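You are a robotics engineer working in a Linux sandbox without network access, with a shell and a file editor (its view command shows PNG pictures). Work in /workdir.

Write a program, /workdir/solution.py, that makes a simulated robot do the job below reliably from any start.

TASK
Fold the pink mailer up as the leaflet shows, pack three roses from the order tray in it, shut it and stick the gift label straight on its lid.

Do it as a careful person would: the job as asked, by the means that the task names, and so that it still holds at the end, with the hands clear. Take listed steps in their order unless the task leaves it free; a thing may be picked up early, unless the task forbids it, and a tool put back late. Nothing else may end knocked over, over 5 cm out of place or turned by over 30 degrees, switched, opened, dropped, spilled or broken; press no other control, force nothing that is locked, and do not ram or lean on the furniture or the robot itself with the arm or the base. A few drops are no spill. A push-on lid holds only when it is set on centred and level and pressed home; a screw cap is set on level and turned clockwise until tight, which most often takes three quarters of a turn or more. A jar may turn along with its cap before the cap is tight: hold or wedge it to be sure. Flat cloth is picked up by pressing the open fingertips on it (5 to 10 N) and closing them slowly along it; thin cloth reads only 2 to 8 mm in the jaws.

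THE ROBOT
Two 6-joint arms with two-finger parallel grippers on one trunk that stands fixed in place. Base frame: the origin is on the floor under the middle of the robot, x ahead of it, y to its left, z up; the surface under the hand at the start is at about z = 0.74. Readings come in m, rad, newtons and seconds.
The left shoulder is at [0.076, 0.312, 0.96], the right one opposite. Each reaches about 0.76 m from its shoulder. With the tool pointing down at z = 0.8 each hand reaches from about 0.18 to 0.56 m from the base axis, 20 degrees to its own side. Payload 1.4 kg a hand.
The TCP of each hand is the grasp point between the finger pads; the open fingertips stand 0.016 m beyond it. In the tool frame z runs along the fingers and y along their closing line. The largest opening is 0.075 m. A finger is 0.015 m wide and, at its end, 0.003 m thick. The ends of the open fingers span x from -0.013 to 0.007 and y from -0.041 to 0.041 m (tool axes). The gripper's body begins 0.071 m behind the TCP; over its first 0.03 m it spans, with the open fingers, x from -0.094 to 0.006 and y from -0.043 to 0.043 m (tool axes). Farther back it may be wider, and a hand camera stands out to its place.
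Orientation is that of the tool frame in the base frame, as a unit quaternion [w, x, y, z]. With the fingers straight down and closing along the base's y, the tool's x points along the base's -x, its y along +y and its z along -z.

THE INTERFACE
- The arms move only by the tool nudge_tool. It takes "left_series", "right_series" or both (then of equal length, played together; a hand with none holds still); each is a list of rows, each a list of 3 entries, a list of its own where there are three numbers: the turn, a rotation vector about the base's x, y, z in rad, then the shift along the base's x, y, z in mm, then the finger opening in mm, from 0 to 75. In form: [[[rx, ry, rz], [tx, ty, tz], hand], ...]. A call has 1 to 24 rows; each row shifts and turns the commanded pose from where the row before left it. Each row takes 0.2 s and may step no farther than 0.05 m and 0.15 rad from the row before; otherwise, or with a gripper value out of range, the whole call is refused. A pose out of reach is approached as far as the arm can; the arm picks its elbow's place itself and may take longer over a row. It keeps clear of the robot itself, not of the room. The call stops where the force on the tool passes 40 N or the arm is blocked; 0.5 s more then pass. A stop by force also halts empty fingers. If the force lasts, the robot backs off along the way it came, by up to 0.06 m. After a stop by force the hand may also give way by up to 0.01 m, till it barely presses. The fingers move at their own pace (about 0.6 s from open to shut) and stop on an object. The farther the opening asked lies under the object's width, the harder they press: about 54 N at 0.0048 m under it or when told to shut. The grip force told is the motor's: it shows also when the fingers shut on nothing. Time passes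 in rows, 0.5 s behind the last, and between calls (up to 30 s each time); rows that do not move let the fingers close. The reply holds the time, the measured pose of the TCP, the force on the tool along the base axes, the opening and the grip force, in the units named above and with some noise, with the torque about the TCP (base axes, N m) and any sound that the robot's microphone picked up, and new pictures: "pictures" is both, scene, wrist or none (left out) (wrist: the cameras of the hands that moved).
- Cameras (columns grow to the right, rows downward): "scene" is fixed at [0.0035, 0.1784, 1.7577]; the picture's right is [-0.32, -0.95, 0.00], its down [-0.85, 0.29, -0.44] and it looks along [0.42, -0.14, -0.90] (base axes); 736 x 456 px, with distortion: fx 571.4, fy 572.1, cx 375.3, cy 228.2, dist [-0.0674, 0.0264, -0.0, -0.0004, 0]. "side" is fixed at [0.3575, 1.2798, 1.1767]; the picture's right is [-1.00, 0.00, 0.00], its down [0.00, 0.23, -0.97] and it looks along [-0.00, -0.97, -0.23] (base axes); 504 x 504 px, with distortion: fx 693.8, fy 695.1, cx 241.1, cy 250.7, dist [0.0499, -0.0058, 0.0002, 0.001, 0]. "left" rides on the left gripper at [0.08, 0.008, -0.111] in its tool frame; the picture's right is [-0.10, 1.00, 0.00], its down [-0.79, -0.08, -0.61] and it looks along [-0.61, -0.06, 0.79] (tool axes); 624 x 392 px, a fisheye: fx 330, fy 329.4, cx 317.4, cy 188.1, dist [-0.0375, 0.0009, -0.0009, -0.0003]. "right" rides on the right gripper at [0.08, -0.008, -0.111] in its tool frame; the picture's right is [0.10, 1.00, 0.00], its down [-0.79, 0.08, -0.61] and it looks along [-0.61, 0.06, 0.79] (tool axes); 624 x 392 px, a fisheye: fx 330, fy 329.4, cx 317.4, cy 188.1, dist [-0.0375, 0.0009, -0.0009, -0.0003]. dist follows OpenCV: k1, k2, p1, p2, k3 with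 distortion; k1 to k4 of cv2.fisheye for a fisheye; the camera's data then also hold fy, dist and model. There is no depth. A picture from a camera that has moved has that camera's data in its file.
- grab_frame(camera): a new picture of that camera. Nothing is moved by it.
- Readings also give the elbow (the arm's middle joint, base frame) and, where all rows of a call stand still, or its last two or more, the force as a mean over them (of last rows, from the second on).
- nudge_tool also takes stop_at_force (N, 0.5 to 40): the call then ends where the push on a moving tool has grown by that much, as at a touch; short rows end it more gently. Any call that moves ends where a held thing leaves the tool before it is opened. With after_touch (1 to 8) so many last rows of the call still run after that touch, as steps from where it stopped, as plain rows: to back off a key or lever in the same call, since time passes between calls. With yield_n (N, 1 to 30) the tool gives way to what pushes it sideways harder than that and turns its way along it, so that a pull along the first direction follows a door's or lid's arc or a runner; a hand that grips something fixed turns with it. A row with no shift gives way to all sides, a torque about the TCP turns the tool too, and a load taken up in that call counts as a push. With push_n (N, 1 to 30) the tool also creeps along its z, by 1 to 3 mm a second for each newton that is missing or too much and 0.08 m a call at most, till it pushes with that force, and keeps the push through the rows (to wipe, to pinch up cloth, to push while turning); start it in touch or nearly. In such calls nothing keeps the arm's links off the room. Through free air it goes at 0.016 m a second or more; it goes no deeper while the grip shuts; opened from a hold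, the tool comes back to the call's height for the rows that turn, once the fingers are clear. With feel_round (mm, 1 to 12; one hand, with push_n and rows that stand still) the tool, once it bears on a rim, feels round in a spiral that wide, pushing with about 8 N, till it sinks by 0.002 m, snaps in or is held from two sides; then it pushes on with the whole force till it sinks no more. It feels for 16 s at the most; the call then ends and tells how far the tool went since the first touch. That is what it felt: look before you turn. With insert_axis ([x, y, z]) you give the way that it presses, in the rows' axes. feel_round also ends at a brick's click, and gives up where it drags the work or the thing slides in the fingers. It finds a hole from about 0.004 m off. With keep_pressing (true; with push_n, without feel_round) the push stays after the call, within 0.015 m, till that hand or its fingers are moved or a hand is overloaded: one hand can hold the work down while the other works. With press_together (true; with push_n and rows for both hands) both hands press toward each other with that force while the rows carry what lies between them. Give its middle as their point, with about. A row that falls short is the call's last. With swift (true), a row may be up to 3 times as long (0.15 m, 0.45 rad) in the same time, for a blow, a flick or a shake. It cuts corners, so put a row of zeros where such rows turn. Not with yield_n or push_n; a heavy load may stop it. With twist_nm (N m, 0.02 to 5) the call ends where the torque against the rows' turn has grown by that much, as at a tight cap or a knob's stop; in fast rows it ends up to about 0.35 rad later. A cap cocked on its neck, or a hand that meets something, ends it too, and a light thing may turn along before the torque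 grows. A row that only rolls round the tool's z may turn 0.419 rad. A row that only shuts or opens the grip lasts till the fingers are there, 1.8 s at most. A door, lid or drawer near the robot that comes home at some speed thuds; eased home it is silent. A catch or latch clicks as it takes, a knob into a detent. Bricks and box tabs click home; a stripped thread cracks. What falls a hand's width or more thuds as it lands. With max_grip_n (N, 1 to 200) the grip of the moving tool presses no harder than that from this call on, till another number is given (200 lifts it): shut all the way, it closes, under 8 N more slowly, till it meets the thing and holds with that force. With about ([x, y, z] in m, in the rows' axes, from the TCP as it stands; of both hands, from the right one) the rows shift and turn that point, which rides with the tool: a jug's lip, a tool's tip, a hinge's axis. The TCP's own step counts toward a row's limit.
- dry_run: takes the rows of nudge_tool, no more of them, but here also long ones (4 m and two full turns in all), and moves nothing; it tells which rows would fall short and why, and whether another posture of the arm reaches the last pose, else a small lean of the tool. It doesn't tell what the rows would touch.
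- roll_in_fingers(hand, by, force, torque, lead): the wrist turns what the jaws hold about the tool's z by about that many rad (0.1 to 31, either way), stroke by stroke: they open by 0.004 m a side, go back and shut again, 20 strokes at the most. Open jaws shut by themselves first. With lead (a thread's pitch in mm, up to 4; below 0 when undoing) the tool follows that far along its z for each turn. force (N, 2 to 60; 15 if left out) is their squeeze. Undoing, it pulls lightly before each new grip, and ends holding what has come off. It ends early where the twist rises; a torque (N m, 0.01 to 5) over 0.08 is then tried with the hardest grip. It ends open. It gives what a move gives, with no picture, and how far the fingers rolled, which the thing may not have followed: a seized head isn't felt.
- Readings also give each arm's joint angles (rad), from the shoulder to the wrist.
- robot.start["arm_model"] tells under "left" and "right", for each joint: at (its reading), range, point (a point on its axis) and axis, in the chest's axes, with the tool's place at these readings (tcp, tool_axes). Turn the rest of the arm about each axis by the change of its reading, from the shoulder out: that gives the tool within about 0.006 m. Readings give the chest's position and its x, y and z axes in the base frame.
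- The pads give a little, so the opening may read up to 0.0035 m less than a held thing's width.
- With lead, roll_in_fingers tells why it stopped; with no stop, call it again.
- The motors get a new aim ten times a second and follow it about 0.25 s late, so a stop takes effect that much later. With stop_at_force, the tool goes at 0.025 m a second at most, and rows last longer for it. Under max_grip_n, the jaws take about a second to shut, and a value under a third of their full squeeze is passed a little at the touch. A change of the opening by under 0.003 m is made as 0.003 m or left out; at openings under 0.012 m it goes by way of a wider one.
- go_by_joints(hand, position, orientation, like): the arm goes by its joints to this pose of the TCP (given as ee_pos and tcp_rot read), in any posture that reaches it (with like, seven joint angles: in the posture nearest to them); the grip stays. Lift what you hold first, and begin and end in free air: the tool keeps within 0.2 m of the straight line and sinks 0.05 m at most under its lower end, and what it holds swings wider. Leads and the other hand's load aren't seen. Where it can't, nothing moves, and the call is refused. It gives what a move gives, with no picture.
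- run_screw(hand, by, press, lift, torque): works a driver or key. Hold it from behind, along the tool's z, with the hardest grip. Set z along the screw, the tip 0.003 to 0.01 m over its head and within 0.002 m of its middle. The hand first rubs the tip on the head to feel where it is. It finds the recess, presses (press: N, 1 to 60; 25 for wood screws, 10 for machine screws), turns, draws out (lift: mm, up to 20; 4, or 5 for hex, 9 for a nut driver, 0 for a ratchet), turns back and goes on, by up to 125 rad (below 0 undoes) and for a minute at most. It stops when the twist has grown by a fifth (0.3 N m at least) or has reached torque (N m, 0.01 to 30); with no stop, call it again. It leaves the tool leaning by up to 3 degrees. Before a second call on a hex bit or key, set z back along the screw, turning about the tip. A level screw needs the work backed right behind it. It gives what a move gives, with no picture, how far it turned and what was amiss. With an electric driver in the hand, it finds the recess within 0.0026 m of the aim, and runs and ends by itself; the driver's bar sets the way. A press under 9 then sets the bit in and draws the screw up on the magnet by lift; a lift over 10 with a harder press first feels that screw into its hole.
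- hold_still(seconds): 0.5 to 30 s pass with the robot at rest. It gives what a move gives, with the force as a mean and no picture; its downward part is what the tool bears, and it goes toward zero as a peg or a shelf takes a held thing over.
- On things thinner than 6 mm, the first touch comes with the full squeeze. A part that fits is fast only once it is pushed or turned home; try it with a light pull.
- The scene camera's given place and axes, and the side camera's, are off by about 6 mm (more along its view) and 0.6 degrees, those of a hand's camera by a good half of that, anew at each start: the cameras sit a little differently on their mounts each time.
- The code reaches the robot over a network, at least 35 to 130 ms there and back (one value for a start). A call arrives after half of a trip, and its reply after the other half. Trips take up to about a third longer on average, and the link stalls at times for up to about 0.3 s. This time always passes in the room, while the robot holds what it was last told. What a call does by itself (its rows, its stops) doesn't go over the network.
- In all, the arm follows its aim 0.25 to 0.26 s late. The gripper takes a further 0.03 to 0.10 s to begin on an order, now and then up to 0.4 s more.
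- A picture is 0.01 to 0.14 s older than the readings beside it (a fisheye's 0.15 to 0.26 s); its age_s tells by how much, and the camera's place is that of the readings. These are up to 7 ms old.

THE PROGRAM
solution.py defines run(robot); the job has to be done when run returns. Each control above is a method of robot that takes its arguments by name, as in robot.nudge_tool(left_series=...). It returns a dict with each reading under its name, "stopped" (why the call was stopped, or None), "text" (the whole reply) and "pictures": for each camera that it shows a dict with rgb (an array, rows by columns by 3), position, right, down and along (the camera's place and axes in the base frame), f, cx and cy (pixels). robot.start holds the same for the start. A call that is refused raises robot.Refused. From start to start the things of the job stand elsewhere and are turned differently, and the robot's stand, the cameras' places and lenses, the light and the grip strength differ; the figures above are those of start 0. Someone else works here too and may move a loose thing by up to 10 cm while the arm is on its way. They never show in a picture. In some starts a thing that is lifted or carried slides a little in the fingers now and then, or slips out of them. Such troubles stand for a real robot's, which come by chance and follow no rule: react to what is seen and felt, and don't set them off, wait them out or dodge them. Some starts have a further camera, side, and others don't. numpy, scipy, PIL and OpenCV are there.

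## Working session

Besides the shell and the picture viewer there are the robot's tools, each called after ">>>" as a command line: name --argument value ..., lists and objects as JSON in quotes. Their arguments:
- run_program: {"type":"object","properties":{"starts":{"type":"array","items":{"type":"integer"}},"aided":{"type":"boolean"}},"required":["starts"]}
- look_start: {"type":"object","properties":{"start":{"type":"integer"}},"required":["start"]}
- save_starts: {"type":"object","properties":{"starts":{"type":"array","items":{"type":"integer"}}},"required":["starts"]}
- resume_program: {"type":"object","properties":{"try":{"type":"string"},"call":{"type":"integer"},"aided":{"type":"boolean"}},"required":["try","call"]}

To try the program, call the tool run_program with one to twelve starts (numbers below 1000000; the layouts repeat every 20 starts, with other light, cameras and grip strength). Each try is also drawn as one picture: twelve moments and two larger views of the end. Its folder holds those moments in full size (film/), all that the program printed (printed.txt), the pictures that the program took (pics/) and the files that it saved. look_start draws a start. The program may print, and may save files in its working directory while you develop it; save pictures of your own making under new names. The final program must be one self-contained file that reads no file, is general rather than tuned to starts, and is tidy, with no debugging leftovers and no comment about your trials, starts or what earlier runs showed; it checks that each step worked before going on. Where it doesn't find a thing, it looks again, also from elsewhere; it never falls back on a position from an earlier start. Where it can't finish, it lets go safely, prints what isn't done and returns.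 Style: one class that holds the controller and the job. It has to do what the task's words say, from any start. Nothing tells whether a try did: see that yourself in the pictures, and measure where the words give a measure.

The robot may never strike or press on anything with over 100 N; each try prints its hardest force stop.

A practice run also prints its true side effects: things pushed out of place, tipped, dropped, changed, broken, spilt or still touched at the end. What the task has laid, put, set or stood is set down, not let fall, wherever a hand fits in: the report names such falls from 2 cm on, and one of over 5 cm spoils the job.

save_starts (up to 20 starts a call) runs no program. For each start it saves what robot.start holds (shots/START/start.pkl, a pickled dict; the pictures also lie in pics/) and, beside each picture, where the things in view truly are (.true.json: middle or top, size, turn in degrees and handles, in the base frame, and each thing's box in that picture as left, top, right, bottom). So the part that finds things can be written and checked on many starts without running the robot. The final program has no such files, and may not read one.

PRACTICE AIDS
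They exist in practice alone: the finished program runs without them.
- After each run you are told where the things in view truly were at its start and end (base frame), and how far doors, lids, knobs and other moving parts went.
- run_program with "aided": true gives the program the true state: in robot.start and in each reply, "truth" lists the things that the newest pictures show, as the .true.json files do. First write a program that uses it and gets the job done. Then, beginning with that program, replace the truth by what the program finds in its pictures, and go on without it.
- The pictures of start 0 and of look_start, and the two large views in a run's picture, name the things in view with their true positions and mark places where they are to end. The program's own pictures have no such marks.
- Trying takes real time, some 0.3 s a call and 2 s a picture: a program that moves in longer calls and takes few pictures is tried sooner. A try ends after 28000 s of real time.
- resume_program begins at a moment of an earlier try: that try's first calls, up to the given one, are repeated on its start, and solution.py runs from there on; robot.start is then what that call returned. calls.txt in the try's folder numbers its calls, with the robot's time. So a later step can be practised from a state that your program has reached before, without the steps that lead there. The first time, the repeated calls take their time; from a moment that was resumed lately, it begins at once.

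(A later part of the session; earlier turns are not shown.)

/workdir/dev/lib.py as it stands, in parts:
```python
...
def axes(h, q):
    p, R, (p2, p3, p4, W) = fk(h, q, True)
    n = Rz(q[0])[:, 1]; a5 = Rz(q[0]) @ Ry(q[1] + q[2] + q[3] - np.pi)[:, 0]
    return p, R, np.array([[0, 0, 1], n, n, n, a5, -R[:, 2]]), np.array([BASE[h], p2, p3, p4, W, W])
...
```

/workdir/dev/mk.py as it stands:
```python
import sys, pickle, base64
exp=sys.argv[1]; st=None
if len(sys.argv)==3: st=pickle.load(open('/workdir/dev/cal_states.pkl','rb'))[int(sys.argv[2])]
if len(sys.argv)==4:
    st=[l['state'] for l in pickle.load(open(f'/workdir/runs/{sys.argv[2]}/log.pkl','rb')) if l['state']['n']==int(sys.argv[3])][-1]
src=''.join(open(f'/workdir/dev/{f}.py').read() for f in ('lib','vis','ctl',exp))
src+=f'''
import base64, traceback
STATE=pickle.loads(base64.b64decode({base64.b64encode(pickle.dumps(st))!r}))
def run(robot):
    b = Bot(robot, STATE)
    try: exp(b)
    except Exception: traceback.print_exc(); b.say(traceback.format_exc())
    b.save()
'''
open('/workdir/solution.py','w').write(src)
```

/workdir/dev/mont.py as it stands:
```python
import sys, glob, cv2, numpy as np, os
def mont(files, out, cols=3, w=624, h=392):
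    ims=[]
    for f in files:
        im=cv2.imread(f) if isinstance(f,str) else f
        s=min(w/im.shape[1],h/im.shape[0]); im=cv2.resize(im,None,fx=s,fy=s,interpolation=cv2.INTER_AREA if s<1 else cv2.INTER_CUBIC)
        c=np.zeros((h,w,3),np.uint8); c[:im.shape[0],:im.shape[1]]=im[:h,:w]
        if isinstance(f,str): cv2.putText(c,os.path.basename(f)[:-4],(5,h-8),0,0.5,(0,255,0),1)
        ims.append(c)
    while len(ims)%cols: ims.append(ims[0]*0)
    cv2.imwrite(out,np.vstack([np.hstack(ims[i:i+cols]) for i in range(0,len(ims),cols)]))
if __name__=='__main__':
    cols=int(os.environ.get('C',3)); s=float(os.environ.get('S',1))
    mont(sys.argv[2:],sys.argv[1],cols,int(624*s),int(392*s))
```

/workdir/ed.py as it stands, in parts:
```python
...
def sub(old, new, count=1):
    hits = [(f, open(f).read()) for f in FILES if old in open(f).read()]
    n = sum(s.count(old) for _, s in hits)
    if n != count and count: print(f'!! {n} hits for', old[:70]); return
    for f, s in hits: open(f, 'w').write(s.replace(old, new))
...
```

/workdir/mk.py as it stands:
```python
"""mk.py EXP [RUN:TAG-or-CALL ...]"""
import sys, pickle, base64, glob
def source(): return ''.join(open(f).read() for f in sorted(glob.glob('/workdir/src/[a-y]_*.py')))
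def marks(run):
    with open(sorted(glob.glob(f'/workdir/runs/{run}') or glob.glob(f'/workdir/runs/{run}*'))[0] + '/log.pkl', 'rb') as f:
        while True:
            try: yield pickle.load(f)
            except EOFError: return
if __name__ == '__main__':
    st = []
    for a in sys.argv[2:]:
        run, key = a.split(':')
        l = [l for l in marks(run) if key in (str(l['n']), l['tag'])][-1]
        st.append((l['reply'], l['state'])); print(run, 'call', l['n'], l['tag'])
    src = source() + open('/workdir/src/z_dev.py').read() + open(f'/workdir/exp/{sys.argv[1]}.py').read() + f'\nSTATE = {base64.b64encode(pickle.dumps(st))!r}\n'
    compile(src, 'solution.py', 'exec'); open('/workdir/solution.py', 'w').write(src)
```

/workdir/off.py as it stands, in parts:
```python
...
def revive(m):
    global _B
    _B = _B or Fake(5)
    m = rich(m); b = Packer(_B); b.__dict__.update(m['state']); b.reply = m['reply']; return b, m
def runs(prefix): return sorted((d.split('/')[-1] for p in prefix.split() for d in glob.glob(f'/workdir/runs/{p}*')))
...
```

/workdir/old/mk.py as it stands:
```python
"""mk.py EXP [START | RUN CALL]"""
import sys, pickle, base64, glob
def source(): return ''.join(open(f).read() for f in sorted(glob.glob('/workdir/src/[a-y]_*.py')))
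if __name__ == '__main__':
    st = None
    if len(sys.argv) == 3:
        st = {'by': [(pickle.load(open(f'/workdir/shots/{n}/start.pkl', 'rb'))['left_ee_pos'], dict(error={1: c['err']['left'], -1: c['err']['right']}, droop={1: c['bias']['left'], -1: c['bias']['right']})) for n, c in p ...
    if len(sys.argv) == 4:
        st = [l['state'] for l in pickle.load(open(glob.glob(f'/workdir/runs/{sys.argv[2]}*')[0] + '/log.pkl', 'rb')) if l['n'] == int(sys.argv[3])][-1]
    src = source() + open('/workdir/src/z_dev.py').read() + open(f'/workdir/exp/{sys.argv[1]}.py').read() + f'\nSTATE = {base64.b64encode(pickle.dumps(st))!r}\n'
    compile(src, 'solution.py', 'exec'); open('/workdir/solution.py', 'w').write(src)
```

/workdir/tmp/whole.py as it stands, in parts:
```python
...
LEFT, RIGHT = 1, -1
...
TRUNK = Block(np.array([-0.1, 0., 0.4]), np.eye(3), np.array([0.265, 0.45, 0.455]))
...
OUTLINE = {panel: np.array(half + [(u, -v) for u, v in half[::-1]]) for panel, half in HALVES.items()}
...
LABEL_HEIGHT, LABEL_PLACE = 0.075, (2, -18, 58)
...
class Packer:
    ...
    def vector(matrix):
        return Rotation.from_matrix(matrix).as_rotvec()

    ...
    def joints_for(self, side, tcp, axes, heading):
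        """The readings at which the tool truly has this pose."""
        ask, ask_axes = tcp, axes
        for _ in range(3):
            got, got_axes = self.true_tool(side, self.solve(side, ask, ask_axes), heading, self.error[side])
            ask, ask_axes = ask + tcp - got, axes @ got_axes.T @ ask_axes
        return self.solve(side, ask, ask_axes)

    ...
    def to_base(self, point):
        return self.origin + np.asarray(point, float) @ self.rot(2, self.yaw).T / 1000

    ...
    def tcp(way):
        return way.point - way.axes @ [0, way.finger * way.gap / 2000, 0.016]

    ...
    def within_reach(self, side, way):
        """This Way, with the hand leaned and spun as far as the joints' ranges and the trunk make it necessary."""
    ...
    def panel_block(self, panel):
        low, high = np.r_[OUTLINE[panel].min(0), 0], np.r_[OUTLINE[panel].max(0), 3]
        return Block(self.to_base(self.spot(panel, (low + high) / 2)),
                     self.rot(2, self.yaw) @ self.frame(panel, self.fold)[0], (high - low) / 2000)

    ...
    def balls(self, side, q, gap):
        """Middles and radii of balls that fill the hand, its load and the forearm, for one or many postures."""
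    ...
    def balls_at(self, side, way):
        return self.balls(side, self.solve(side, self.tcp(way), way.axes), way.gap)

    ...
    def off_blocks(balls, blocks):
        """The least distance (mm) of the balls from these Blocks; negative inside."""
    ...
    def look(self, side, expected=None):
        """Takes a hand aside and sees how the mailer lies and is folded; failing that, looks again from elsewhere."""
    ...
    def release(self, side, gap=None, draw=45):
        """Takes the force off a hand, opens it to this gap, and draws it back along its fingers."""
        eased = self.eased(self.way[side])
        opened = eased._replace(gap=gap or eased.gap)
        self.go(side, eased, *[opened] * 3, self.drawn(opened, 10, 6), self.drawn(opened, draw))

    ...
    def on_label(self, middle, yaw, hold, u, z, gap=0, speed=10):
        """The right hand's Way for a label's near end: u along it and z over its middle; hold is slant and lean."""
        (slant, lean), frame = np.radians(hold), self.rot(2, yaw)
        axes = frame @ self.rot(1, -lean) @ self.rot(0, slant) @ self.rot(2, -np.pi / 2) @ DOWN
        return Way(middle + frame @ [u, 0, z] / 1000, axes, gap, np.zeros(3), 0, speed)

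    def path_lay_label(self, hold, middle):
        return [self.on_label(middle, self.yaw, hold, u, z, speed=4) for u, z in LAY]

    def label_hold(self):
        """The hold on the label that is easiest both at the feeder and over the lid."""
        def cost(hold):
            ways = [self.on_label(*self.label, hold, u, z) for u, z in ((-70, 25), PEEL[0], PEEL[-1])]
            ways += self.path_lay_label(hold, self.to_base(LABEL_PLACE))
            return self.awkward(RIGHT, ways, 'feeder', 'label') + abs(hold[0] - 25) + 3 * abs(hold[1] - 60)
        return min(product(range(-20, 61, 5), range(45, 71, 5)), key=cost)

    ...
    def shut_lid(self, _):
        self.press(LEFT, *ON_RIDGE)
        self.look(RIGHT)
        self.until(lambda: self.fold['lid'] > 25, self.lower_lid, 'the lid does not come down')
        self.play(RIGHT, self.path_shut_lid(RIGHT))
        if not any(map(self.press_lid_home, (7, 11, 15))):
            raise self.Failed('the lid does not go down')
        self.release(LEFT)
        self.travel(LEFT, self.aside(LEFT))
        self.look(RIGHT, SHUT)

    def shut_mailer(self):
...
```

```bash
cd /workdir; cat > tmp/t.py <<'EOF'
from off import *
np.set_printoptions(precision=2)
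for r in runs('085 081'):
  L=[m for m in marks(r) if m['tag']=='at' and m['who'] in('aim_label','stick_label')]
  if not L: continue
  b,m=revive(L[0]); hold=b.label_hold()
  print(r,hold,b.origin,np.degrees(b.yaw).round())
  for w in b.path_lay_label(hold,b.to_base(LABEL_PLACE))[::4]+[b.on_label(b.to_base(LABEL_PLACE),b.yaw,hold,-70,18),b.on_label(*b.label,hold,-25,6)]:
    w2=b.within_reach(RIGHT,w); q=b.joints_for(RIGHT,b.tcp(w2),w2.axes,0)
    print('   ',q,'leaned',np.degrees(np.linalg.norm(b.vector(w2.axes@w.axes.T))).round(),'trunk',b.off_blocks(b.balls(RIGHT,q,0),[TRUNK]).round(),'box',b.off_blocks(b.balls_at(RIGHT,w2),[b.panel_block(p) for p in OUTLINE]).round())
EOF
./py tmp/t.py; grep -n '^65[0-3]' runs/085_start26/calls.txt | cut -c1-200; ls runs/085_start26/pics | tail -40 | tr '\n' ' '
```

```text
081_start21 (35, 55) [ 0.39 -0.04  0.74] -15.0
    [ 0.68  0.27  2.84 -1.08 -0.21 -2.02] leaned 3.0 trunk 74.0 box 52.0
    [ 0.7   0.64  2.83 -1.44 -0.23 -2.02] leaned 5.0 trunk 28.0 box 4.0
    [ 0.88  0.55  2.92 -1.4  -0.38 -2.01] leaned 10.0 trunk 17.0 box 19.0
    [-0.61  0.95  1.51  1.1   1.02  0.12] leaned 0.0 trunk 129.0 box 214.0
081_start24 (35, 55) [ 0.4  -0.06  0.74] -13.0
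    [ 0.56  0.29  2.87 -1.13 -0.06 -2.01] leaned 0.0 trunk 77.0 box 50.0
    [ 0.58  0.64  2.85 -1.45 -0.08 -2.02] leaned 1.0 trunk 31.0 box 2.0
    [ 0.75  0.53  2.96 -1.41 -0.23 -2.03] leaned 6.0 trunk 26.0 box 19.0
    [-0.69  0.91  1.58  1.02  1.03  0.05] leaned 0.0 trunk 118.0 box 224.0
081_start26 (55, 45) [ 0.36 -0.14  0.74] -11.0
    [-0.12  0.39  2.85 -0.93  0.95 -1.73] leaned 0.0 trunk 73.0 box 33.0
    [-0.12  0.77  2.83 -1.29  0.95 -1.73] leaned 0.0 trunk 27.0 box -8.0
    [-0.09  0.78  3.   -1.45  0.93 -1.75] leaned 2.0 trunk 22.0 box 2.0
    [-0.92  0.78  2.    0.58  1.2  -0.56] leaned 0.0 trunk 102.0 box 176.0
081_start28 (40, 55) [ 0.44 -0.12  0.74] -16.0
    [ 0.21  0.41  2.78 -1.1   0.29 -1.94] leaned 0.0 trunk 81.0 box 46.0
    [ 0.22  0.75  2.76 -1.42  0.28 -1.95] leaned 0.0 trunk 38.0 box -2.0
    [ 0.33  0.68  2.91 -1.47  0.18 -2.  ] leaned 2.0 trunk 30.0 box 19.0
    [-0.65  0.96  1.56  1.19  1.06  0.07] leaned 0.0 trunk 125.0 box 156.0
081_start30 (35, 50) [ 0.4  -0.16  0.74] -21.0
    [ 0.16  0.12  2.98 -0.97  0.2  -2.  ] leaned 0.0 trunk 83.0 box 51.0
    [ 0.18  0.63  2.99 -1.49  0.19 -2.02] leaned 0.0 trunk 36.0 box 2.0
    [ 0.33  0.49  3.12 -1.46  0.06 -2.02] leaned 5.0 trunk 30.0 box 19.0
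    [-0.77  1.16  1.02  1.17  1.01 -0.3 ] leaned 0.0 trunk 191.0 box 215.0
081_start36 (30, 55) [ 0.41 -0.09  0.74] -13.0
    [ 0.48  0.22  2.87 -1.01 -0.04 -1.91] leaned 0.0 trunk 86.0 box 53.0
    [ 0.5   0.61  2.87 -1.41 -0.06 -1.92] leaned 0.0 trunk 35.0 box 3.0
    [ 0.66  0.58  3.   -1.48 -0.2  -2.01] leaned 0.0 trunk 22.0 box 19.0
    [-0.55  0.84  1.66  0.44  1.06 -0.51] leaned 0.0 trunk 185.0 box 184.0
081_start37 (40, 55) [ 0.39 -0.03  0.74] -14.0
    [ 0.59  0.39  2.8  -1.14 -0.03 -2.02] leaned 0.0 trunk 68.0 box 46.0
    [ 0.62  0.74  2.78 -1.46 -0.06 -2.03] leaned 0.0 trunk 19.0 box -2.0
    [ 0.77  0.65  2.89 -1.45 -0.2  -2.02] leaned 5.0 trunk 16.0 box 18.0
    [-0.53  0.71  2.08 -0.01  1.06 -0.86] leaned 0.0 trunk 153.0 box 192.0
081_start39 (40, 55) [ 0.38 -0.    0.74] -15.0
    [ 0.77  0.36  2.8  -1.19 -0.2  -2.01] leaned 3.0 trunk 67.0 box 49.0
    [ 0.8   0.68  2.78 -1.46 -0.23 -2.03] leaned 4.0 trunk 22.0 box 1.0
    [ 0.97  0.59  2.85 -1.43 -0.38 -2.01] leaned 10.0 trunk 12.0 box 19.0
    [-0.52  0.48  2.77 -0.82  0.97 -1.13] leaned 0.0 trunk 60.0 box 173.0
085_start26 (55, 45) [ 0.36 -0.14  0.74] -11.0
    [-0.11  0.39  2.86 -0.95  0.94 -1.74] leaned 0.0 trunk 72.0 box 33.0
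    [-0.11  0.77  2.84 -1.31  0.94 -1.74] leaned 0.0 trunk 25.0 box -9.0
    [-0.08  0.79  3.   -1.48  0.92 -1.77] leaned 2.0 trunk 21.0 box 2.0
    [-0.92  0.78  2.    0.58  1.2  -0.56] leaned 0.0 trunk 102.0 box 177.0
650:650 1322.9 s nudge_tool
651:651 1326.8 s nudge_tool
652:652 1329.1 s nudge_tool
653:653 1333.8 s nudge_tool
696_scene.json 696_scene.png 699_right.json 699_right.png 701_right.json 701_right.png 702_right.json 702_right.png 703_right.json 703_right.png 704_right.json 704_right.png 708_left.json 708_left.png 709_right.json 709_right.png 711_left.json 711_left.png 712_right.json 712_right.png 715_left.json 715_left.png 716_left.json 716_left.png 717_left.json 717_left.png 718_left.json 718_left.png 719_left.json 719_left.png 723_left.json 723_left.png 725_right.json 725_right.png 726_scene.json 726_scene.png 729_left.json 729_left.png 732_scene.json 732_scene.png 
```

```bash
cd /workdir && cat > tmp/e.py <<'EOF'
from ed import *
sub("range(-20, 61, 5), range(45, 71, 5)", "range(-20, 41, 5), range(45, 71, 5)")
sub("""        self.release(LEFT)
        self.look(LEFT)
        for _ in range(2):
            miss""", """        self.release(LEFT)
        for _ in range(2):
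            miss""")
EOF
PYTHONPATH=. python3 tmp/e.py; python3 mk.py y2 && T=300 python3 dry.py 7
```

```text
stick_label l [-13,-20,75] d=[0,-2,4] F=[0,-1,0] g=24.0 
643 stick_label l [-28,-20,75] d=[0,-2,4] F=[0,-1,0] g=24.0 
644 release l [-22,-1,117] d=[2,1,4] F=[0,-1,0] g=24.0 
===== stick_label 648 964.2000000000721
649 release l [9,37,217] d=[1,2,-1] F=[0,-1,0] g=22.5 
end t 976.4000000000744 cpu 34
```

>>> run_program --starts '[40,42,43,45,47,49,51,52,53,54,55,58]' --aided true

```text
start 40: the program ran to its end; ended at 1339 s after 660 calls; force stops 0; side effects: rose was let fall 2 cm into its place; picture: runs/086_start40/film.png
truly, at the start (base frame, m): pink mailer middle [0.305, -0.104, 0.741], turned -70.0 degrees; rose middle [0.549, 0.34, 0.769], turned -79.0 degrees; pink mailer inside top [0.308, -0.103, 0.743], turned -70.0 degrees; rose middle [0.47, 0.244, 0.769], turned 141.0 degrees; rose middle [0.476, 0.32, 0.769], turned -149.0 degrees; gift label middle [0.432, -0.339, 0.815], turned -123.0 degrees; pink mailer left outer wall middle [0.265, 0.006, 0.741], turned to 0.0 degrees (shut 90.0, open 0.0); pink mailer front wall middle [0.227, -0.132, 0.741], turned to -0.0 degrees (shut 90.0, open 0.0); pink mailer left front ear middle [0.192, -0.029, 0.741], turned to -0.0 degrees (shut 90.0, open 0.0); pink mailer left wall top middle [0.254, 0.036, 0.741], turned to -0.0 degrees (shut 90.0, open 0.0); pink mailer back wall middle [0.382, -0.076, 0.741], turned to -0.0 degrees (shut 90.0, open 0.0); pink mailer left back ear middle [0.344, 0.026, 0.741], turned to 0.0 degrees (shut 90.0, open 0.0); pink mailer left inner wall middle [0.244, 0.066, 0.741], turned to -0.0 degrees (shut 90.0, open 0.0); pink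 mailer right front ear middle [0.265, -0.234, 0.741], turned to -0.0 degrees (shut 90.0, open 0.0); pink mailer right outer wall middle [0.344, -0.214, 0.741], turned to 0.0 degrees (shut 90.0, open 0.0); pink mailer right back ear middle [0.418, -0.179, 0.741], turned to 0.0 degrees (shut 90.0, open 0.0)
truly, at the end (base frame, m): pink mailer middle [0.398, -0.088, 0.741], turned -107.0 degrees; rose middle [0.431, -0.084, 0.768], turned -122.0 degrees; pink mailer inside top [0.402, -0.089, 0.743], turned -107.0 degrees; rose middle [0.404, -0.132, 0.764], turned 101.0 degrees; rose middle [0.409, -0.046, 0.768], turned 49.0 degrees; gift label middle [0.394, -0.104, 0.798], turned -109.0 degrees; label feeder middle [0.471, -0.364, 0.777], turned -123.0 degrees; order tray middle [0.493, 0.306, 0.746], turned -39.0 degrees; pink mailer right wall top middle [0.372, -0.17, 0.799], turned to 80.4 degrees (shut 90.0, open 0.0); pink mailer right outer wall middle [0.371, -0.173, 0.77], turned to 89.6 degrees (shut 90.0, open 0.0); pink mailer right front ear middle [0.343, -0.16, 0.769], turned to 89.5 degrees (shut 90.0, open 0.0); pink mailer right inner wall middle [0.374, -0.166, 0.772], turned to 98.7 degrees (shut 90.0, open 0.0); pink mailer right back ear middle [0.401, -0.178, 0.768], turned to 89.5 degrees (shut 90.0, open 0.0); pink mailer right lid wing middle [0.376, -0.159, 0.776], turned to 97.2 degrees (shut 90.0, open 0.0)
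truly, parts that move: pink mailer left outer wall turns from 90 (shut) to 0 (open) degrees: 0 at the start, 0 to 90.4 on the way, 89.6 at the end; pink mailer front wall turns from 90 (shut) to 0 (open) degrees: -0 at the start, -0 to 90.1 on the way, 89.1 at the end; pink mailer left front ear turns from 90 (shut) to 0 (open) degrees: -0 at the start, -0 to 170.5 on the way, 89.8 at the end; pink mailer left wall top turns from 90 (shut) to 0 (open) degrees: -0 at the start, -0 to 98.3 on the way, 81.5 at the end; pink mailer back wall turns from 90 (shut) to 0 (open) degrees: -0 at the start, -0 to 161.7 on the way, 91.3 at the end; pink mailer left back ear turns from 90 (shut) to 0 (open) degrees: 0 at the start, -76.1 to 147.8 on the way, 89.5 at the end; pink mailer left inner wall turns from 90 (shut) to 0 (open) degrees: -0 at the start, -0 to 111.2 on the way, 97.7 at the end; pink mailer right front ear turns from 90 (shut) to 0 (open) degrees: -0 at the start, -0 to 167.9 on the way, 89.5 at the end

start 42: the program ran to its end; ended at 1305 s after 650 calls; force stops 0; side effects: rose was let fall 4 cm into its place; picture: runs/086_start42/film.png
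truly, at the start (base frame, m): pink mailer middle [0.458, -0.218, 0.741], turned -107.0 degrees; rose middle [0.418, 0.192, 0.769], turned 40.0 degrees; pink mailer inside top [0.462, -0.22, 0.743], turned -107.0 degrees; rose middle [0.472, 0.139, 0.769], turned -30.0 degrees; rose middle [0.541, 0.172, 0.769], turned -100.0 degrees; gift label middle [0.563, -0.477, 0.815], turned -81.0 degrees; pink mailer front wall middle [0.379, -0.195, 0.741], turned to -0.0 degrees (shut 90.0, open 0.0); pink mailer right front ear middle [0.349, -0.299, 0.741], turned to -0.0 degrees (shut 90.0, open 0.0); pink mailer left front ear middle [0.412, -0.091, 0.741], turned to -0.0 degrees (shut 90.0, open 0.0); pink mailer right outer wall middle [0.424, -0.33, 0.741], turned to 0.0 degrees (shut 90.0, open 0.0); pink mailer right wall top middle [0.415, -0.361, 0.741], turned to -0.0 degrees (shut 90.0, open 0.0); pink mailer left outer wall middle [0.492, -0.107, 0.741], turned to 0.0 degrees (shut 90.0, open 0.0); pink mailer right inner wall middle [0.405, -0.391, 0.741], turned to -0.0 degrees (shut 90.0, open 0.0); pink mailer left wall top middle [0.501, -0.076, 0.741], turned to -0.0 degrees (shut 90.0, open 0.0); order tray middle [0.476, 0.16, 0.746], turned 80.0 degrees; pink mailer back wall middle [0.537, -0.242, 0.741], turned to -0.0 degrees (shut 90.0, open 0.0)
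truly, at the end (base frame, m): pink mailer middle [0.405, -0.114, 0.741], turned -109.0 degrees; rose middle [0.431, -0.118, 0.768], turned -135.0 degrees; pink mailer inside top [0.409, -0.115, 0.743], turned -109.0 degrees; rose middle [0.417, -0.17, 0.768], turned -159.0 degrees; rose middle [0.372, -0.147, 0.764], turned -157.0 degrees; gift label middle [0.4, -0.133, 0.798], turned -107.0 degrees; pink mailer right wall top middle [0.378, -0.194, 0.799], turned to 80.9 degrees (shut 90.0, open 0.0); pink mailer right outer wall middle [0.376, -0.198, 0.77], turned to 89.6 degrees (shut 90.0, open 0.0); pink mailer right front ear middle [0.349, -0.185, 0.769], turned to 89.5 degrees (shut 90.0, open 0.0); pink mailer right inner wall middle [0.379, -0.191, 0.772], turned to 98.3 degrees (shut 90.0, open 0.0); pink mailer right back ear middle [0.406, -0.204, 0.768], turned to 89.5 degrees (shut 90.0, open 0.0); pink mailer right lid wing middle [0.382, -0.185, 0.775], turned to 96.1 degrees (shut 90.0, open 0.0); label feeder middle [0.608, -0.47, 0.777], turned -81.0 degrees; pink mailer lid middle [0.405, -0.114, 0.796], turned to 91.4 degrees (shut 90.0, open 0.0); order tray middle [0.48, 0.17, 0.746], turned 81.0 degrees; pink mailer front wall middle [0.353, -0.096, 0.77], turned to 89.3 degrees (shut 90.0, open 0.0)
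truly, parts that move: pink mailer front wall turns from 90 (shut) to 0 (open) degrees: -0 at the start, -0 to 90.5 on the way, 89.3 at the end; pink mailer right front ear turns from 90 (shut) to 0 (open) degrees: -0 at the start, -0 to 168.3 on the way, 89.5 at the end; pink mailer left front ear turns from 90 (shut) to 0 (open) degrees: -0 at the start, -0 to 167.3 on the way, 89.5 at the end; pink mailer right outer wall turns from 90 (shut) to 0 (open) degrees: 0 at the start, -0.1 to 90.4 on the way, 89.6 at the end; pink mailer right wall top turns from 90 (shut) to 0 (open) degrees: -0 at the start, -0 to 98.9 on the way, 80.9 at the end; pink mailer left outer wall turns from 90 (shut) to 0 (open) degrees: 0 at the start, -1.3 to 90.4 on the way, 89.6 at the end; pink mailer right inner wall turns from 90 (shut) to 0 (open) degrees: -0 at the start, -0 to 110.8 on the way, 98.3 at the end; pink mailer left wall top turns from 90 (shut) to 0 (open) degrees: -0 at the start, -0.1 to 93 on the way, 79.9 at the end

start 43: the program ran to its end; ended at 880 s after 456 calls; force stops 0; side effects: rose was let fall 2 cm into its place; picture: runs/086_start43/film.png
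truly, at the start (base frame, m): pink mailer middle [0.298, -0.082, 0.741], turned -71.0 degrees; rose middle [0.484, 0.173, 0.769], turned 171.0 degrees; pink mailer inside top [0.302, -0.081, 0.743], turned -71.0 degrees; rose middle [0.489, 0.249, 0.769], turned 101.0 degrees; rose middle [0.42, 0.28, 0.769], turned 31.0 degrees; gift label middle [0.41, -0.498, 0.815], turned -81.0 degrees; pink mailer front wall middle [0.22, -0.108, 0.741], turned to -0.0 degrees (shut 90.0, open 0.0); pink mailer left front ear middle [0.187, -0.005, 0.741], turned to -0.0 degrees (shut 90.0, open 0.0); pink mailer right front ear middle [0.256, -0.211, 0.741], turned to -0.0 degrees (shut 90.0, open 0.0); pink mailer left outer wall middle [0.261, 0.029, 0.741], turned to 0.0 degrees (shut 90.0, open 0.0); pink mailer right outer wall middle [0.335, -0.193, 0.741], turned to 0.0 degrees (shut 90.0, open 0.0); pink mailer back wall middle [0.377, -0.056, 0.741], turned to -0.0 degrees (shut 90.0, open 0.0); pink mailer left wall top middle [0.251, 0.059, 0.741], turned to -0.0 degrees (shut 90.0, open 0.0); pink mailer right wall top middle [0.346, -0.223, 0.741], turned to -0.0 degrees (shut 90.0, open 0.0); pink mailer left back ear middle [0.341, 0.046, 0.741], turned to 0.0 degrees (shut 90.0, open 0.0); pink mailer right back ear middle [0.41, -0.159, 0.741], turned to 0.0 degrees (shut 90.0, open 0.0)
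truly, at the end (base frame, m): pink mailer middle [0.384, -0.099, 0.741], turned -78.0 degrees; rose middle [0.412, -0.081, 0.768], turned 126.0 degrees; pink mailer inside top [0.388, -0.098, 0.743], turned -78.0 degrees; rose middle [0.423, -0.131, 0.768], turned 1.0 degrees; rose middle [0.412, -0.102, 0.806], turned -26.0 degrees; gift label middle [0.41, -0.498, 0.815], turned -81.0 degrees; label feeder middle [0.455, -0.491, 0.777], turned -81.0 degrees; pink mailer right front ear middle [0.373, -0.188, 0.769], turned to 89.5 degrees (shut 90.0, open 0.0); pink mailer right wall top middle [0.403, -0.182, 0.799], turned to 80.2 degrees (shut 90.0, open 0.0); pink mailer right lid wing middle [0.46, -0.182, 0.852], turned to 0.1 degrees (shut 90.0, open 0.0); pink mailer right outer wall middle [0.403, -0.185, 0.77], turned to 89.6 degrees (shut 90.0, open 0.0); pink mailer right inner wall middle [0.402, -0.178, 0.772], turned to 99.0 degrees (shut 90.0, open 0.0); order tray middle [0.471, 0.238, 0.746], turned -149.0 degrees; pink mailer right back ear middle [0.433, -0.175, 0.769], turned to 89.5 degrees (shut 90.0, open 0.0); pink mailer front wall middle [0.331, -0.11, 0.77], turned to 89.4 degrees (shut 90.0, open 0.0); pink mailer tuck flap middle [0.441, -0.086, 0.928], turned to 0.3 degrees (shut 90.0, open 0.0)
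truly, parts that move: pink mailer front wall turns from 90 (shut) to 0 (open) degrees: -0 at the start, -0 to 89.4 on the way, 89.4 at the end; pink mailer left front ear turns from 90 (shut) to 0 (open) degrees: -0 at the start, -0.3 to 166.9 on the way, 89.5 at the end; pink mailer right front ear turns from 90 (shut) to 0 (open) degrees: -0 at the start, -0 to 167.7 on the way, 89.5 at the end; pink mailer left outer wall turns from 90 (shut) to 0 (open) degrees: 0 at the start, -1.1 to 90.4 on the way, 89.6 at the end; pink mailer right outer wall turns from 90 (shut) to 0 (open) degrees: 0 at the start, -0.1 to 90.2 on the way, 89.6 at the end; pink mailer back wall turns from 90 (shut) to 0 (open) degrees: -0 at the start, -0 to 161.7 on the way, 89.2 at the end; pink mailer left wall top turns from 90 (shut) to 0 (open) degrees: -0 at the start, -0.4 to 98.4 on the way, 80.2 at the end; pink mailer right wall top turns from 90 (shut) to 0 (open) degrees: -0 at the start, -0 to 98.6 on the way, 80.2 at the end
Not done: pack the roses, shut the lid, stick the label on. Reason: no rose is found.

start 45: the program ran to its end; ended at 1244 s after 580 calls; force stops 0; side effects: rose was let fall 2 cm into its place; picture: runs/086_start45/film.png
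truly, at the start (base frame, m): pink mailer middle [0.375, -0.074, 0.741], turned -93.0 degrees; rose middle [0.431, 0.299, 0.769], turned -173.0 degrees; pink mailer inside top [0.379, -0.075, 0.743], turned -93.0 degrees; rose middle [0.396, 0.232, 0.769], turned 117.0 degrees; rose middle [0.507, 0.288, 0.769], turned -103.0 degrees; gift label middle [0.42, -0.405, 0.815], turned -66.0 degrees; label feeder middle [0.461, -0.387, 0.777], turned -66.0 degrees; pink mailer right inner wall middle [0.365, -0.254, 0.741], turned to -0.0 degrees (shut 90.0, open 0.0); pink mailer right wall top middle [0.367, -0.223, 0.741], turned to -0.0 degrees (shut 90.0, open 0.0); order tray middle [0.441, 0.28, 0.746], turned -63.0 degrees; pink mailer right front ear middle [0.288, -0.178, 0.741], turned to -0.0 degrees (shut 90.0, open 0.0); pink mailer right outer wall middle [0.369, -0.191, 0.741], turned to 0.0 degrees (shut 90.0, open 0.0); pink mailer right back ear middle [0.45, -0.187, 0.741], turned to 0.0 degrees (shut 90.0, open 0.0); pink mailer right lid wing middle [0.534, -0.181, 0.741], turned to 0.0 degrees (shut 90.0, open 0.0)
truly, at the end (base frame, m): pink mailer middle [0.38, -0.039, 0.741], turned -100.0 degrees; rose middle [0.414, -0.021, 0.768], turned -151.0 degrees; pink mailer inside top [0.384, -0.04, 0.743], turned -100.0 degrees; rose middle [0.386, -0.074, 0.768], turned -15.0 degrees; rose middle [0.377, 0.002, 0.768], turned 40.0 degrees; gift label middle [0.42, -0.405, 0.815], turned -66.0 degrees; label feeder middle [0.461, -0.387, 0.777], turned -66.0 degrees; order tray middle [0.441, 0.28, 0.746], turned -63.0 degrees; pink mailer right lid wing middle [0.371, -0.113, 0.827], turned to 97.4 degrees (shut 90.0, open 0.0); pink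 mailer right wall top middle [0.365, -0.123, 0.799], turned to 80.7 degrees (shut 90.0, open 0.0); pink mailer right outer wall middle [0.365, -0.126, 0.77], turned to 89.6 degrees (shut 90.0, open 0.0); pink mailer right front ear middle [0.335, -0.117, 0.769], turned to 89.5 degrees (shut 90.0, open 0.0); pink mailer right inner wall middle [0.366, -0.119, 0.772], turned to 98.5 degrees (shut 90.0, open 0.0); pink mailer right back ear middle [0.395, -0.128, 0.768], turned to 89.5 degrees (shut 90.0, open 0.0)
truly, parts that move: pink mailer right inner wall turns from 90 (shut) to 0 (open) degrees: -0 at the start, -0 to 109.1 on the way, 98.5 at the end; pink mailer right wall top turns from 90 (shut) to 0 (open) degrees: -0 at the start, -0 to 98.6 on the way, 80.7 at the end; pink mailer right front ear turns from 90 (shut) to 0 (open) degrees: -0 at the start, -0 to 167.2 on the way, 89.5 at the end; pink mailer right outer wall turns from 90 (shut) to 0 (open) degrees: 0 at the start, -0.1 to 90.4 on the way, 89.6 at the end; pink mailer right back ear turns from 90 (shut) to 0 (open) degrees: 0 at the start, -73 to 143.5 on the way, 89.5 at the end; pink mailer right lid wing turns from 90 (shut) to 0 (open) degrees: 0 at the start, -0.7 to 172 on the way, 97.4 at the end; pink mailer left inner wall turns from 90 (shut) to 0 (open) degrees: -0 at the start, -0 to 102 on the way, 98.4 at the end; pink mailer left back ear turns from 90 (shut) to 0 (open) degrees: 0 at the start, -73.3 to 145 on the way, 89.5 at the end
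Not done: shut the lid, stick the label on. Reason: the mailer is not seen as it should be.

start 47: the program ran to its end; ended at 1290 s after 646 calls; force stops 0; side effects: none; picture: runs/086_start47/film.png
truly, at the start (base frame, m): pink mailer middle [0.29, -0.092, 0.741], turned -101.0 degrees; rose middle [0.49, 0.16, 0.769], turned 74.0 degrees; pink mailer inside top [0.294, -0.093, 0.743], turned -101.0 degrees; rose middle [0.45, 0.095, 0.769], turned 144.0 degrees; rose middle [0.441, 0.218, 0.769], turned 4.0 degrees; gift label middle [0.433, -0.478, 0.815], turned -96.0 degrees; pink mailer left inner wall middle [0.324, 0.085, 0.741], turned to -0.0 degrees (shut 90.0, open 0.0); pink mailer left wall top middle [0.318, 0.054, 0.741], turned to -0.0 degrees (shut 90.0, open 0.0); pink mailer left outer wall middle [0.312, 0.023, 0.741], turned to 0.0 degrees (shut 90.0, open 0.0); pink mailer left back ear middle [0.39, -0.001, 0.741], turned to 0.0 degrees (shut 90.0, open 0.0); pink mailer left front ear middle [0.23, 0.03, 0.741], turned to -0.0 degrees (shut 90.0, open 0.0); pink mailer right outer wall middle [0.268, -0.207, 0.741], turned to 0.0 degrees (shut 90.0, open 0.0); order tray middle [0.468, 0.158, 0.746], turned -176.0 degrees; pink mailer right wall top middle [0.262, -0.238, 0.741], turned to -0.0 degrees (shut 90.0, open 0.0); pink mailer right back ear middle [0.349, -0.214, 0.741], turned to 0.0 degrees (shut 90.0, open 0.0); pink mailer right inner wall middle [0.256, -0.269, 0.741], turned to -0.0 degrees (shut 90.0, open 0.0)
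truly, at the end (base frame, m): pink mailer middle [0.418, -0.136, 0.741], turned -111.0 degrees; rose middle [0.448, -0.142, 0.768], turned 114.0 degrees; pink mailer inside top [0.421, -0.138, 0.743], turned -111.0 degrees; rose middle [0.411, -0.166, 0.768], turned 23.0 degrees; rose middle [0.426, -0.093, 0.768], turned -73.0 degrees; gift label middle [0.413, -0.153, 0.798], turned -104.0 degrees; label feeder middle [0.479, -0.483, 0.777], turned -96.0 degrees; pink mailer right wall top middle [0.387, -0.216, 0.799], turned to 81.1 degrees (shut 90.0, open 0.0); pink mailer right outer wall middle [0.386, -0.219, 0.77], turned to 89.6 degrees (shut 90.0, open 0.0); pink mailer right front ear middle [0.359, -0.205, 0.769], turned to 89.5 degrees (shut 90.0, open 0.0); pink mailer right inner wall middle [0.388, -0.213, 0.772], turned to 98.1 degrees (shut 90.0, open 0.0); pink mailer right back ear middle [0.415, -0.227, 0.768], turned to 89.5 degrees (shut 90.0, open 0.0); pink mailer right lid wing middle [0.392, -0.206, 0.776], turned to 96.9 degrees (shut 90.0, open 0.0); pink mailer lid middle [0.418, -0.137, 0.796], turned to 91.4 degrees (shut 90.0, open 0.0); pink mailer front wall middle [0.367, -0.117, 0.77], turned to 89.3 degrees (shut 90.0, open 0.0); pink mailer tuck flap middle [0.37, -0.118, 0.769], turned to 88.2 degrees (shut 90.0, open 0.0)
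truly, parts that move: pink mailer left inner wall turns from 90 (shut) to 0 (open) degrees: -0 at the start, -0 to 111 on the way, 99.9 at the end; pink mailer left wall top turns from 90 (shut) to 0 (open) degrees: -0 at the start, -0.2 to 98.1 on the way, 79.2 at the end; pink mailer left outer wall turns from 90 (shut) to 0 (open) degrees: 0 at the start, -1.3 to 90.4 on the way, 89.6 at the end; pink mailer left back ear turns from 90 (shut) to 0 (open) degrees: 0 at the start, -73.2 to 144 on the way, 89.5 at the end; pink mailer left front ear turns from 90 (shut) to 0 (open) degrees: -0 at the start, -0 to 167.1 on the way, 89.7 at the end; pink mailer right outer wall turns from 90 (shut) to 0 (open) degrees: 0 at the start, 0 to 90.3 on the way, 89.6 at the end; pink mailer right wall top turns from 90 (shut) to 0 (open) degrees: -0 at the start, -0 to 98.2 on the way, 81.1 at the end; pink mailer right back ear turns from 90 (shut) to 0 (open) degrees: 0 at the start, -72.9 to 152.8 on the way, 89.5 at the end
Not done: stick the label on. Reason: the label is not seen straight on the lid.

start 49: the program ran to its end; ended at 1307 s after 663 calls; force stops 0; side effects: rose was let fall 2 cm into its place; picture: runs/086_start49/film.png
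truly, at the start (base frame, m): pink mailer middle [0.29, -0.06, 0.741], turned -62.0 degrees; rose middle [0.375, 0.263, 0.769], turned -44.0 degrees; pink mailer inside top [0.293, -0.058, 0.743], turned -62.0 degrees; rose middle [0.336, 0.328, 0.769], turned 26.0 degrees; rose middle [0.449, 0.277, 0.769], turned -114.0 degrees; gift label middle [0.401, -0.432, 0.815], turned -65.0 degrees; pink mailer right outer wall middle [0.345, -0.163, 0.741], turned to 0.0 degrees (shut 90.0, open 0.0); pink mailer right front ear middle [0.269, -0.194, 0.741], turned to -0.0 degrees (shut 90.0, open 0.0); pink mailer right wall top middle [0.36, -0.191, 0.741], turned to -0.0 degrees (shut 90.0, open 0.0); pink mailer front wall middle [0.217, -0.099, 0.741], turned to -0.0 degrees (shut 90.0, open 0.0); pink mailer right back ear middle [0.412, -0.117, 0.741], turned to 0.0 degrees (shut 90.0, open 0.0); pink mailer right inner wall middle [0.375, -0.219, 0.741], turned to -0.0 degrees (shut 90.0, open 0.0); pink mailer back wall middle [0.363, -0.021, 0.741], turned to -0.0 degrees (shut 90.0, open 0.0); pink mailer right lid wing middle [0.481, -0.069, 0.741], turned to 0.0 degrees (shut 90.0, open 0.0); pink mailer left outer wall middle [0.234, 0.043, 0.741], turned to 0.0 degrees (shut 90.0, open 0.0); pink mailer lid middle [0.434, 0.017, 0.741], turned to -0.0 degrees (shut 90.0, open 0.0)
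truly, at the end (base frame, m): pink mailer middle [0.428, -0.105, 0.741], turned -96.0 degrees; rose middle [0.458, -0.101, 0.768], turned -133.0 degrees; pink mailer inside top [0.432, -0.105, 0.743], turned -96.0 degrees; rose middle [0.417, -0.14, 0.768], turned -123.0 degrees; rose middle [0.423, -0.066, 0.768], turned -26.0 degrees; gift label middle [0.401, -0.432, 0.815], turned -65.0 degrees; label feeder middle [0.442, -0.413, 0.777], turned -65.0 degrees; order tray middle [0.384, 0.283, 0.746], turned 66.0 degrees; pink mailer right wall top middle [0.42, -0.19, 0.799], turned to 80.7 degrees (shut 90.0, open 0.0); pink mailer right lid wing middle [0.421, -0.179, 0.815], turned to 95.7 degrees (shut 90.0, open 0.0); pink mailer right front ear middle [0.39, -0.187, 0.768], turned to 89.5 degrees (shut 90.0, open 0.0); pink mailer right outer wall middle [0.42, -0.193, 0.77], turned to 89.6 degrees (shut 90.0, open 0.0); pink mailer right inner wall middle [0.42, -0.186, 0.772], turned to 98.5 degrees (shut 90.0, open 0.0); pink mailer right back ear middle [0.45, -0.192, 0.769], turned to 89.5 degrees (shut 90.0, open 0.0); pink mailer tuck flap middle [0.376, -0.1, 0.856], turned to 54.2 degrees (shut 90.0, open 0.0); pink mailer lid middle [0.441, -0.106, 0.831], turned to 52.3 degrees (shut 90.0, open 0.0)
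truly, parts that move: pink mailer right outer wall turns from 90 (shut) to 0 (open) degrees: 0 at the start, -0.1 to 90.4 on the way, 89.6 at the end; pink mailer right front ear turns from 90 (shut) to 0 (open) degrees: -0 at the start, -0 to 167.8 on the way, 89.5 at the end; pink mailer right wall top turns from 90 (shut) to 0 (open) degrees: -0 at the start, -0 to 98.2 on the way, 80.7 at the end; pink mailer front wall turns from 90 (shut) to 0 (open) degrees: -0 at the start, -0 to 91.1 on the way, 90.6 at the end; pink mailer right back ear turns from 90 (shut) to 0 (open) degrees: 0 at the start, -72.2 to 143.9 on the way, 89.5 at the end; pink mailer right inner wall turns from 90 (shut) to 0 (open) degrees: -0 at the start, -0 to 109.7 on the way, 98.5 at the end; pink mailer back wall turns from 90 (shut) to 0 (open) degrees: -0 at the start, -0 to 160.6 on the way, 89.9 at the end; pink mailer right lid wing turns from 90 (shut) to 0 (open) degrees: 0 at the start, 0 to 172 on the way, 95.7 at the end
Not done: shut the lid, stick the label on. Reason: the lid does not stay shut.

start 51: the program ran to its end; ended at 1277 s after 612 calls; force stops 0; side effects: none; picture: runs/086_start51/film.png
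truly, at the start (base frame, m): pink mailer middle [0.418, 0.038, 0.741], turned -71.0 degrees; rose middle [0.551, 0.377, 0.769], turned -11.0 degrees; pink mailer inside top [0.421, 0.04, 0.743], turned -71.0 degrees; rose middle [0.483, 0.411, 0.769], turned 59.0 degrees; rose middle [0.606, 0.43, 0.769], turned -81.0 degrees; gift label middle [0.516, -0.229, 0.815], turned -112.0 degrees; label feeder middle [0.558, -0.246, 0.777], turned -112.0 degrees; pink mailer right front ear middle [0.375, -0.09, 0.741], turned to -0.0 degrees (shut 90.0, open 0.0); pink mailer right inner wall middle [0.475, -0.132, 0.741], turned to -0.0 degrees (shut 90.0, open 0.0); pink mailer right wall top middle [0.465, -0.103, 0.741], turned to -0.0 degrees (shut 90.0, open 0.0); pink mailer right outer wall middle [0.455, -0.073, 0.741], turned to 0.0 degrees (shut 90.0, open 0.0); order tray middle [0.548, 0.399, 0.746], turned 99.0 degrees
truly, at the end (base frame, m): pink mailer middle [0.361, -0.084, 0.741], turned -98.0 degrees; rose middle [0.391, -0.086, 0.768], turned -153.0 degrees; pink mailer inside top [0.365, -0.084, 0.743], turned -98.0 degrees; rose middle [0.384, -0.142, 0.765], turned 174.0 degrees; rose middle [0.35, -0.107, 0.768], turned -62.0 degrees; gift label middle [0.371, -0.104, 0.798], turned -99.0 degrees; pink mailer right wall top middle [0.349, -0.168, 0.799], turned to 81.1 degrees (shut 90.0, open 0.0); order tray middle [0.548, 0.399, 0.746], turned 99.0 degrees; pink mailer right front ear middle [0.319, -0.164, 0.769], turned to 89.5 degrees (shut 90.0, open 0.0); pink mailer right outer wall middle [0.349, -0.171, 0.77], turned to 89.6 degrees (shut 90.0, open 0.0); pink mailer right inner wall middle [0.35, -0.164, 0.772], turned to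 98.0 degrees (shut 90.0, open 0.0); pink mailer right lid wing middle [0.352, -0.158, 0.775], turned to 94.4 degrees (shut 90.0, open 0.0); pink mailer right back ear middle [0.379, -0.172, 0.768], turned to 89.5 degrees (shut 90.0, open 0.0); label feeder middle [0.558, -0.246, 0.777], turned -112.0 degrees
truly, parts that move: pink mailer right front ear turns from 90 (shut) to 0 (open) degrees: -0 at the start, -0 to 167.7 on the way, 89.5 at the end; pink mailer right inner wall turns from 90 (shut) to 0 (open) degrees: -0 at the start, -0 to 109.5 on the way, 98 at the end; pink mailer right wall top turns from 90 (shut) to 0 (open) degrees: -0 at the start, -0 to 98.7 on the way, 81.1 at the end; pink mailer right outer wall turns from 90 (shut) to 0 (open) degrees: 0 at the start, -0.1 to 90.4 on the way, 89.6 at the end; pink mailer left inner wall turns from 90 (shut) to 0 (open) degrees: -0 at the start, -0 to 110.8 on the way, 96.4 at the end; pink mailer left wall top turns from 90 (shut) to 0 (open) degrees: -0 at the start, -0 to 98.2 on the way, 82.8 at the end; pink mailer left outer wall turns from 90 (shut) to 0 (open) degrees: 0 at the start, 0 to 90.4 on the way, 89.6 at the end; pink mailer left front ear turns from 90 (shut) to 0 (open) degrees: -0 at the start, -0 to 172 on the way, 89.9 at the end

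start 52: the program ran to its end; ended at 1385 s after 694 calls; force stops 0; side effects: rose was let fall 3 cm into its place; picture: runs/086_start52/film.png
truly, at the start (base frame, m): pink mailer middle [0.456, 0.0, 0.741], turned -122.0 degrees; rose middle [0.553, 0.367, 0.769], turned 53.0 degrees; pink mailer inside top [0.459, -0.002, 0.743], turned -122.0 degrees; rose middle [0.652, 0.292, 0.769], turned -167.0 degrees; rose middle [0.629, 0.365, 0.769], turned 123.0 degrees; gift label middle [0.543, -0.332, 0.815], turned -106.0 degrees; pink mailer right inner wall middle [0.361, -0.153, 0.741], turned to -0.0 degrees (shut 90.0, open 0.0); label feeder middle [0.587, -0.344, 0.777], turned -106.0 degrees; pink mailer right wall top middle [0.377, -0.126, 0.741], turned to -0.0 degrees (shut 90.0, open 0.0); pink mailer right back ear middle [0.467, -0.135, 0.741], turned to 0.0 degrees (shut 90.0, open 0.0); pink mailer right outer wall middle [0.394, -0.099, 0.741], turned to 0.0 degrees (shut 90.0, open 0.0); pink mailer right lid wing middle [0.544, -0.169, 0.741], turned to 0.0 degrees (shut 90.0, open 0.0); pink mailer right front ear middle [0.33, -0.049, 0.741], turned to -0.0 degrees (shut 90.0, open 0.0)
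truly, at the end (base frame, m): pink mailer middle [0.385, -0.091, 0.741], turned -97.0 degrees; rose middle [0.42, -0.041, 0.768], turned 91.0 degrees; pink mailer inside top [0.389, -0.092, 0.743], turned -97.0 degrees; rose middle [0.402, -0.134, 0.764], turned -68.0 degrees; rose middle [0.416, -0.086, 0.764], turned -30.0 degrees; gift label middle [0.392, -0.11, 0.798], turned -98.0 degrees; pink mailer right wall top middle [0.375, -0.176, 0.799], turned to 80.6 degrees (shut 90.0, open 0.0); pink mailer right front ear middle [0.344, -0.172, 0.769], turned to 89.5 degrees (shut 90.0, open 0.0); pink mailer right outer wall middle [0.374, -0.179, 0.77], turned to 89.6 degrees (shut 90.0, open 0.0); pink mailer right inner wall middle [0.375, -0.172, 0.772], turned to 98.6 degrees (shut 90.0, open 0.0); pink mailer right lid wing middle [0.377, -0.165, 0.776], turned to 96.6 degrees (shut 90.0, open 0.0); pink mailer right back ear middle [0.404, -0.179, 0.768], turned to 89.5 degrees (shut 90.0, open 0.0); label feeder middle [0.587, -0.344, 0.777], turned -106.0 degrees; pink mailer lid middle [0.385, -0.091, 0.796], turned to 91.3 degrees (shut 90.0, open 0.0); order tray middle [0.615, 0.347, 0.746], turned -127.0 degrees; pink mailer front wall middle [0.331, -0.085, 0.77], turned to 89.2 degrees (shut 90.0, open 0.0)
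truly, parts that move: pink mailer right inner wall turns from 90 (shut) to 0 (open) degrees: -0 at the start, -0 to 111.5 on the way, 98.6 at the end; pink mailer right wall top turns from 90 (shut) to 0 (open) degrees: -0 at the start, -0 to 98.2 on the way, 80.6 at the end; pink mailer right back ear turns from 90 (shut) to 0 (open) degrees: 0 at the start, -66.3 to 145 on the way, 89.5 at the end; pink mailer right outer wall turns from 90 (shut) to 0 (open) degrees: 0 at the start, -0.1 to 90.4 on the way, 89.6 at the end; pink mailer right lid wing turns from 90 (shut) to 0 (open) degrees: 0 at the start, -0.1 to 172 on the way, 96.6 at the end; pink mailer right front ear turns from 90 (shut) to 0 (open) degrees: -0 at the start, -0 to 167.8 on the way, 89.5 at the end; pink mailer left outer wall turns from 90 (shut) to 0 (open) degrees: 0 at the start, 0 to 90.4 on the way, 89.6 at the end; pink mailer left wall top turns from 90 (shut) to 0 (open) degrees: -0 at the start, -0 to 98.2 on the way, 81.6 at the end

start 53: the program ran to its end; ended at 1245 s after 630 calls; force stops 0; side effects: none; picture: runs/086_start53/film.png
truly, at the start (base frame, m): pink mailer middle [0.475, -0.11, 0.741], turned -105.0 degrees; rose middle [0.462, 0.287, 0.769], turned -73.0 degrees; pink mailer inside top [0.479, -0.111, 0.743], turned -105.0 degrees; rose middle [0.46, 0.363, 0.769], turned -3.0 degrees; rose middle [0.535, 0.263, 0.769], turned -143.0 degrees; gift label middle [0.571, -0.368, 0.815], turned -110.0 degrees; pink mailer right inner wall middle [0.428, -0.284, 0.741], turned to -0.0 degrees (shut 90.0, open 0.0); order tray middle [0.48, 0.3, 0.746], turned 37.0 degrees; pink mailer right wall top middle [0.436, -0.254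, 0.741], turned to -0.0 degrees (shut 90.0, open 0.0); pink mailer right front ear middle [0.368, -0.193, 0.741], turned to -0.0 degrees (shut 90.0, open 0.0); pink mailer right outer wall middle [0.444, -0.223, 0.741], turned to 0.0 degrees (shut 90.0, open 0.0); label feeder middle [0.614, -0.383, 0.777], turned -110.0 degrees; pink mailer right back ear middle [0.525, -0.236, 0.741], turned to 0.0 degrees (shut 90.0, open 0.0)
truly, at the end (base frame, m): pink mailer middle [0.415, -0.171, 0.741], turned -117.0 degrees; rose middle [0.446, -0.176, 0.768], turned -165.0 degrees; pink mailer inside top [0.419, -0.173, 0.743], turned -117.0 degrees; rose middle [0.42, -0.227, 0.764], turned -57.0 degrees; rose middle [0.388, -0.179, 0.764], turned 121.0 degrees; gift label middle [0.414, -0.191, 0.799], turned -119.0 degrees; pink mailer right wall top middle [0.376, -0.246, 0.799], turned to 81.3 degrees (shut 90.0, open 0.0); pink mailer right outer wall middle [0.375, -0.249, 0.77], turned to 89.6 degrees (shut 90.0, open 0.0); pink mailer right front ear middle [0.349, -0.232, 0.769], turned to 89.5 degrees (shut 90.0, open 0.0); pink mailer right inner wall middle [0.378, -0.243, 0.772], turned to 97.9 degrees (shut 90.0, open 0.0); pink mailer right back ear middle [0.403, -0.26, 0.768], turned to 89.5 degrees (shut 90.0, open 0.0); pink mailer right lid wing middle [0.381, -0.239, 0.775], turned to 92.3 degrees (shut 90.0, open 0.0); order tray middle [0.48, 0.3, 0.746], turned 37.0 degrees; pink mailer lid middle [0.416, -0.171, 0.796], turned to 91.4 degrees (shut 90.0, open 0.0); pink mailer front wall middle [0.367, -0.146, 0.77], turned to 89.3 degrees (shut 90.0, open 0.0); pink mailer tuck flap middle [0.37, -0.147, 0.769], turned to 88.1 degrees (shut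 90.0, open 0.0)
truly, parts that move: pink mailer right inner wall turns from 90 (shut) to 0 (open) degrees: -0 at the start, -0 to 111 on the way, 97.9 at the end; pink mailer right wall top turns from 90 (shut) to 0 (open) degrees: -0 at the start, -0 to 98.5 on the way, 81.3 at the end; pink mailer right front ear turns from 90 (shut) to 0 (open) degrees: -0 at the start, -0 to 168.1 on the way, 89.5 at the end; pink mailer right outer wall turns from 90 (shut) to 0 (open) degrees: 0 at the start, -0.1 to 90.4 on the way, 89.6 at the end; pink mailer right back ear turns from 90 (shut) to 0 (open) degrees: 0 at the start, -70.4 to 161.7 on the way, 89.5 at the end; pink mailer left wall top turns from 90 (shut) to 0 (open) degrees: -0 at the start, -0 to 97.9 on the way, 82.4 at the end; pink mailer left outer wall turns from 90 (shut) to 0 (open) degrees: 0 at the start, -0.2 to 90.4 on the way, 89.6 at the end; pink mailer left inner wall turns from 90 (shut) to 0 (open) degrees: -0 at the start, -0 to 109.2 on the way, 96.8 at the end

start 54: the program ran to its end; ended at 1421 s after 745 calls; force stops 0; side effects: none; picture: runs/086_start54/film.png
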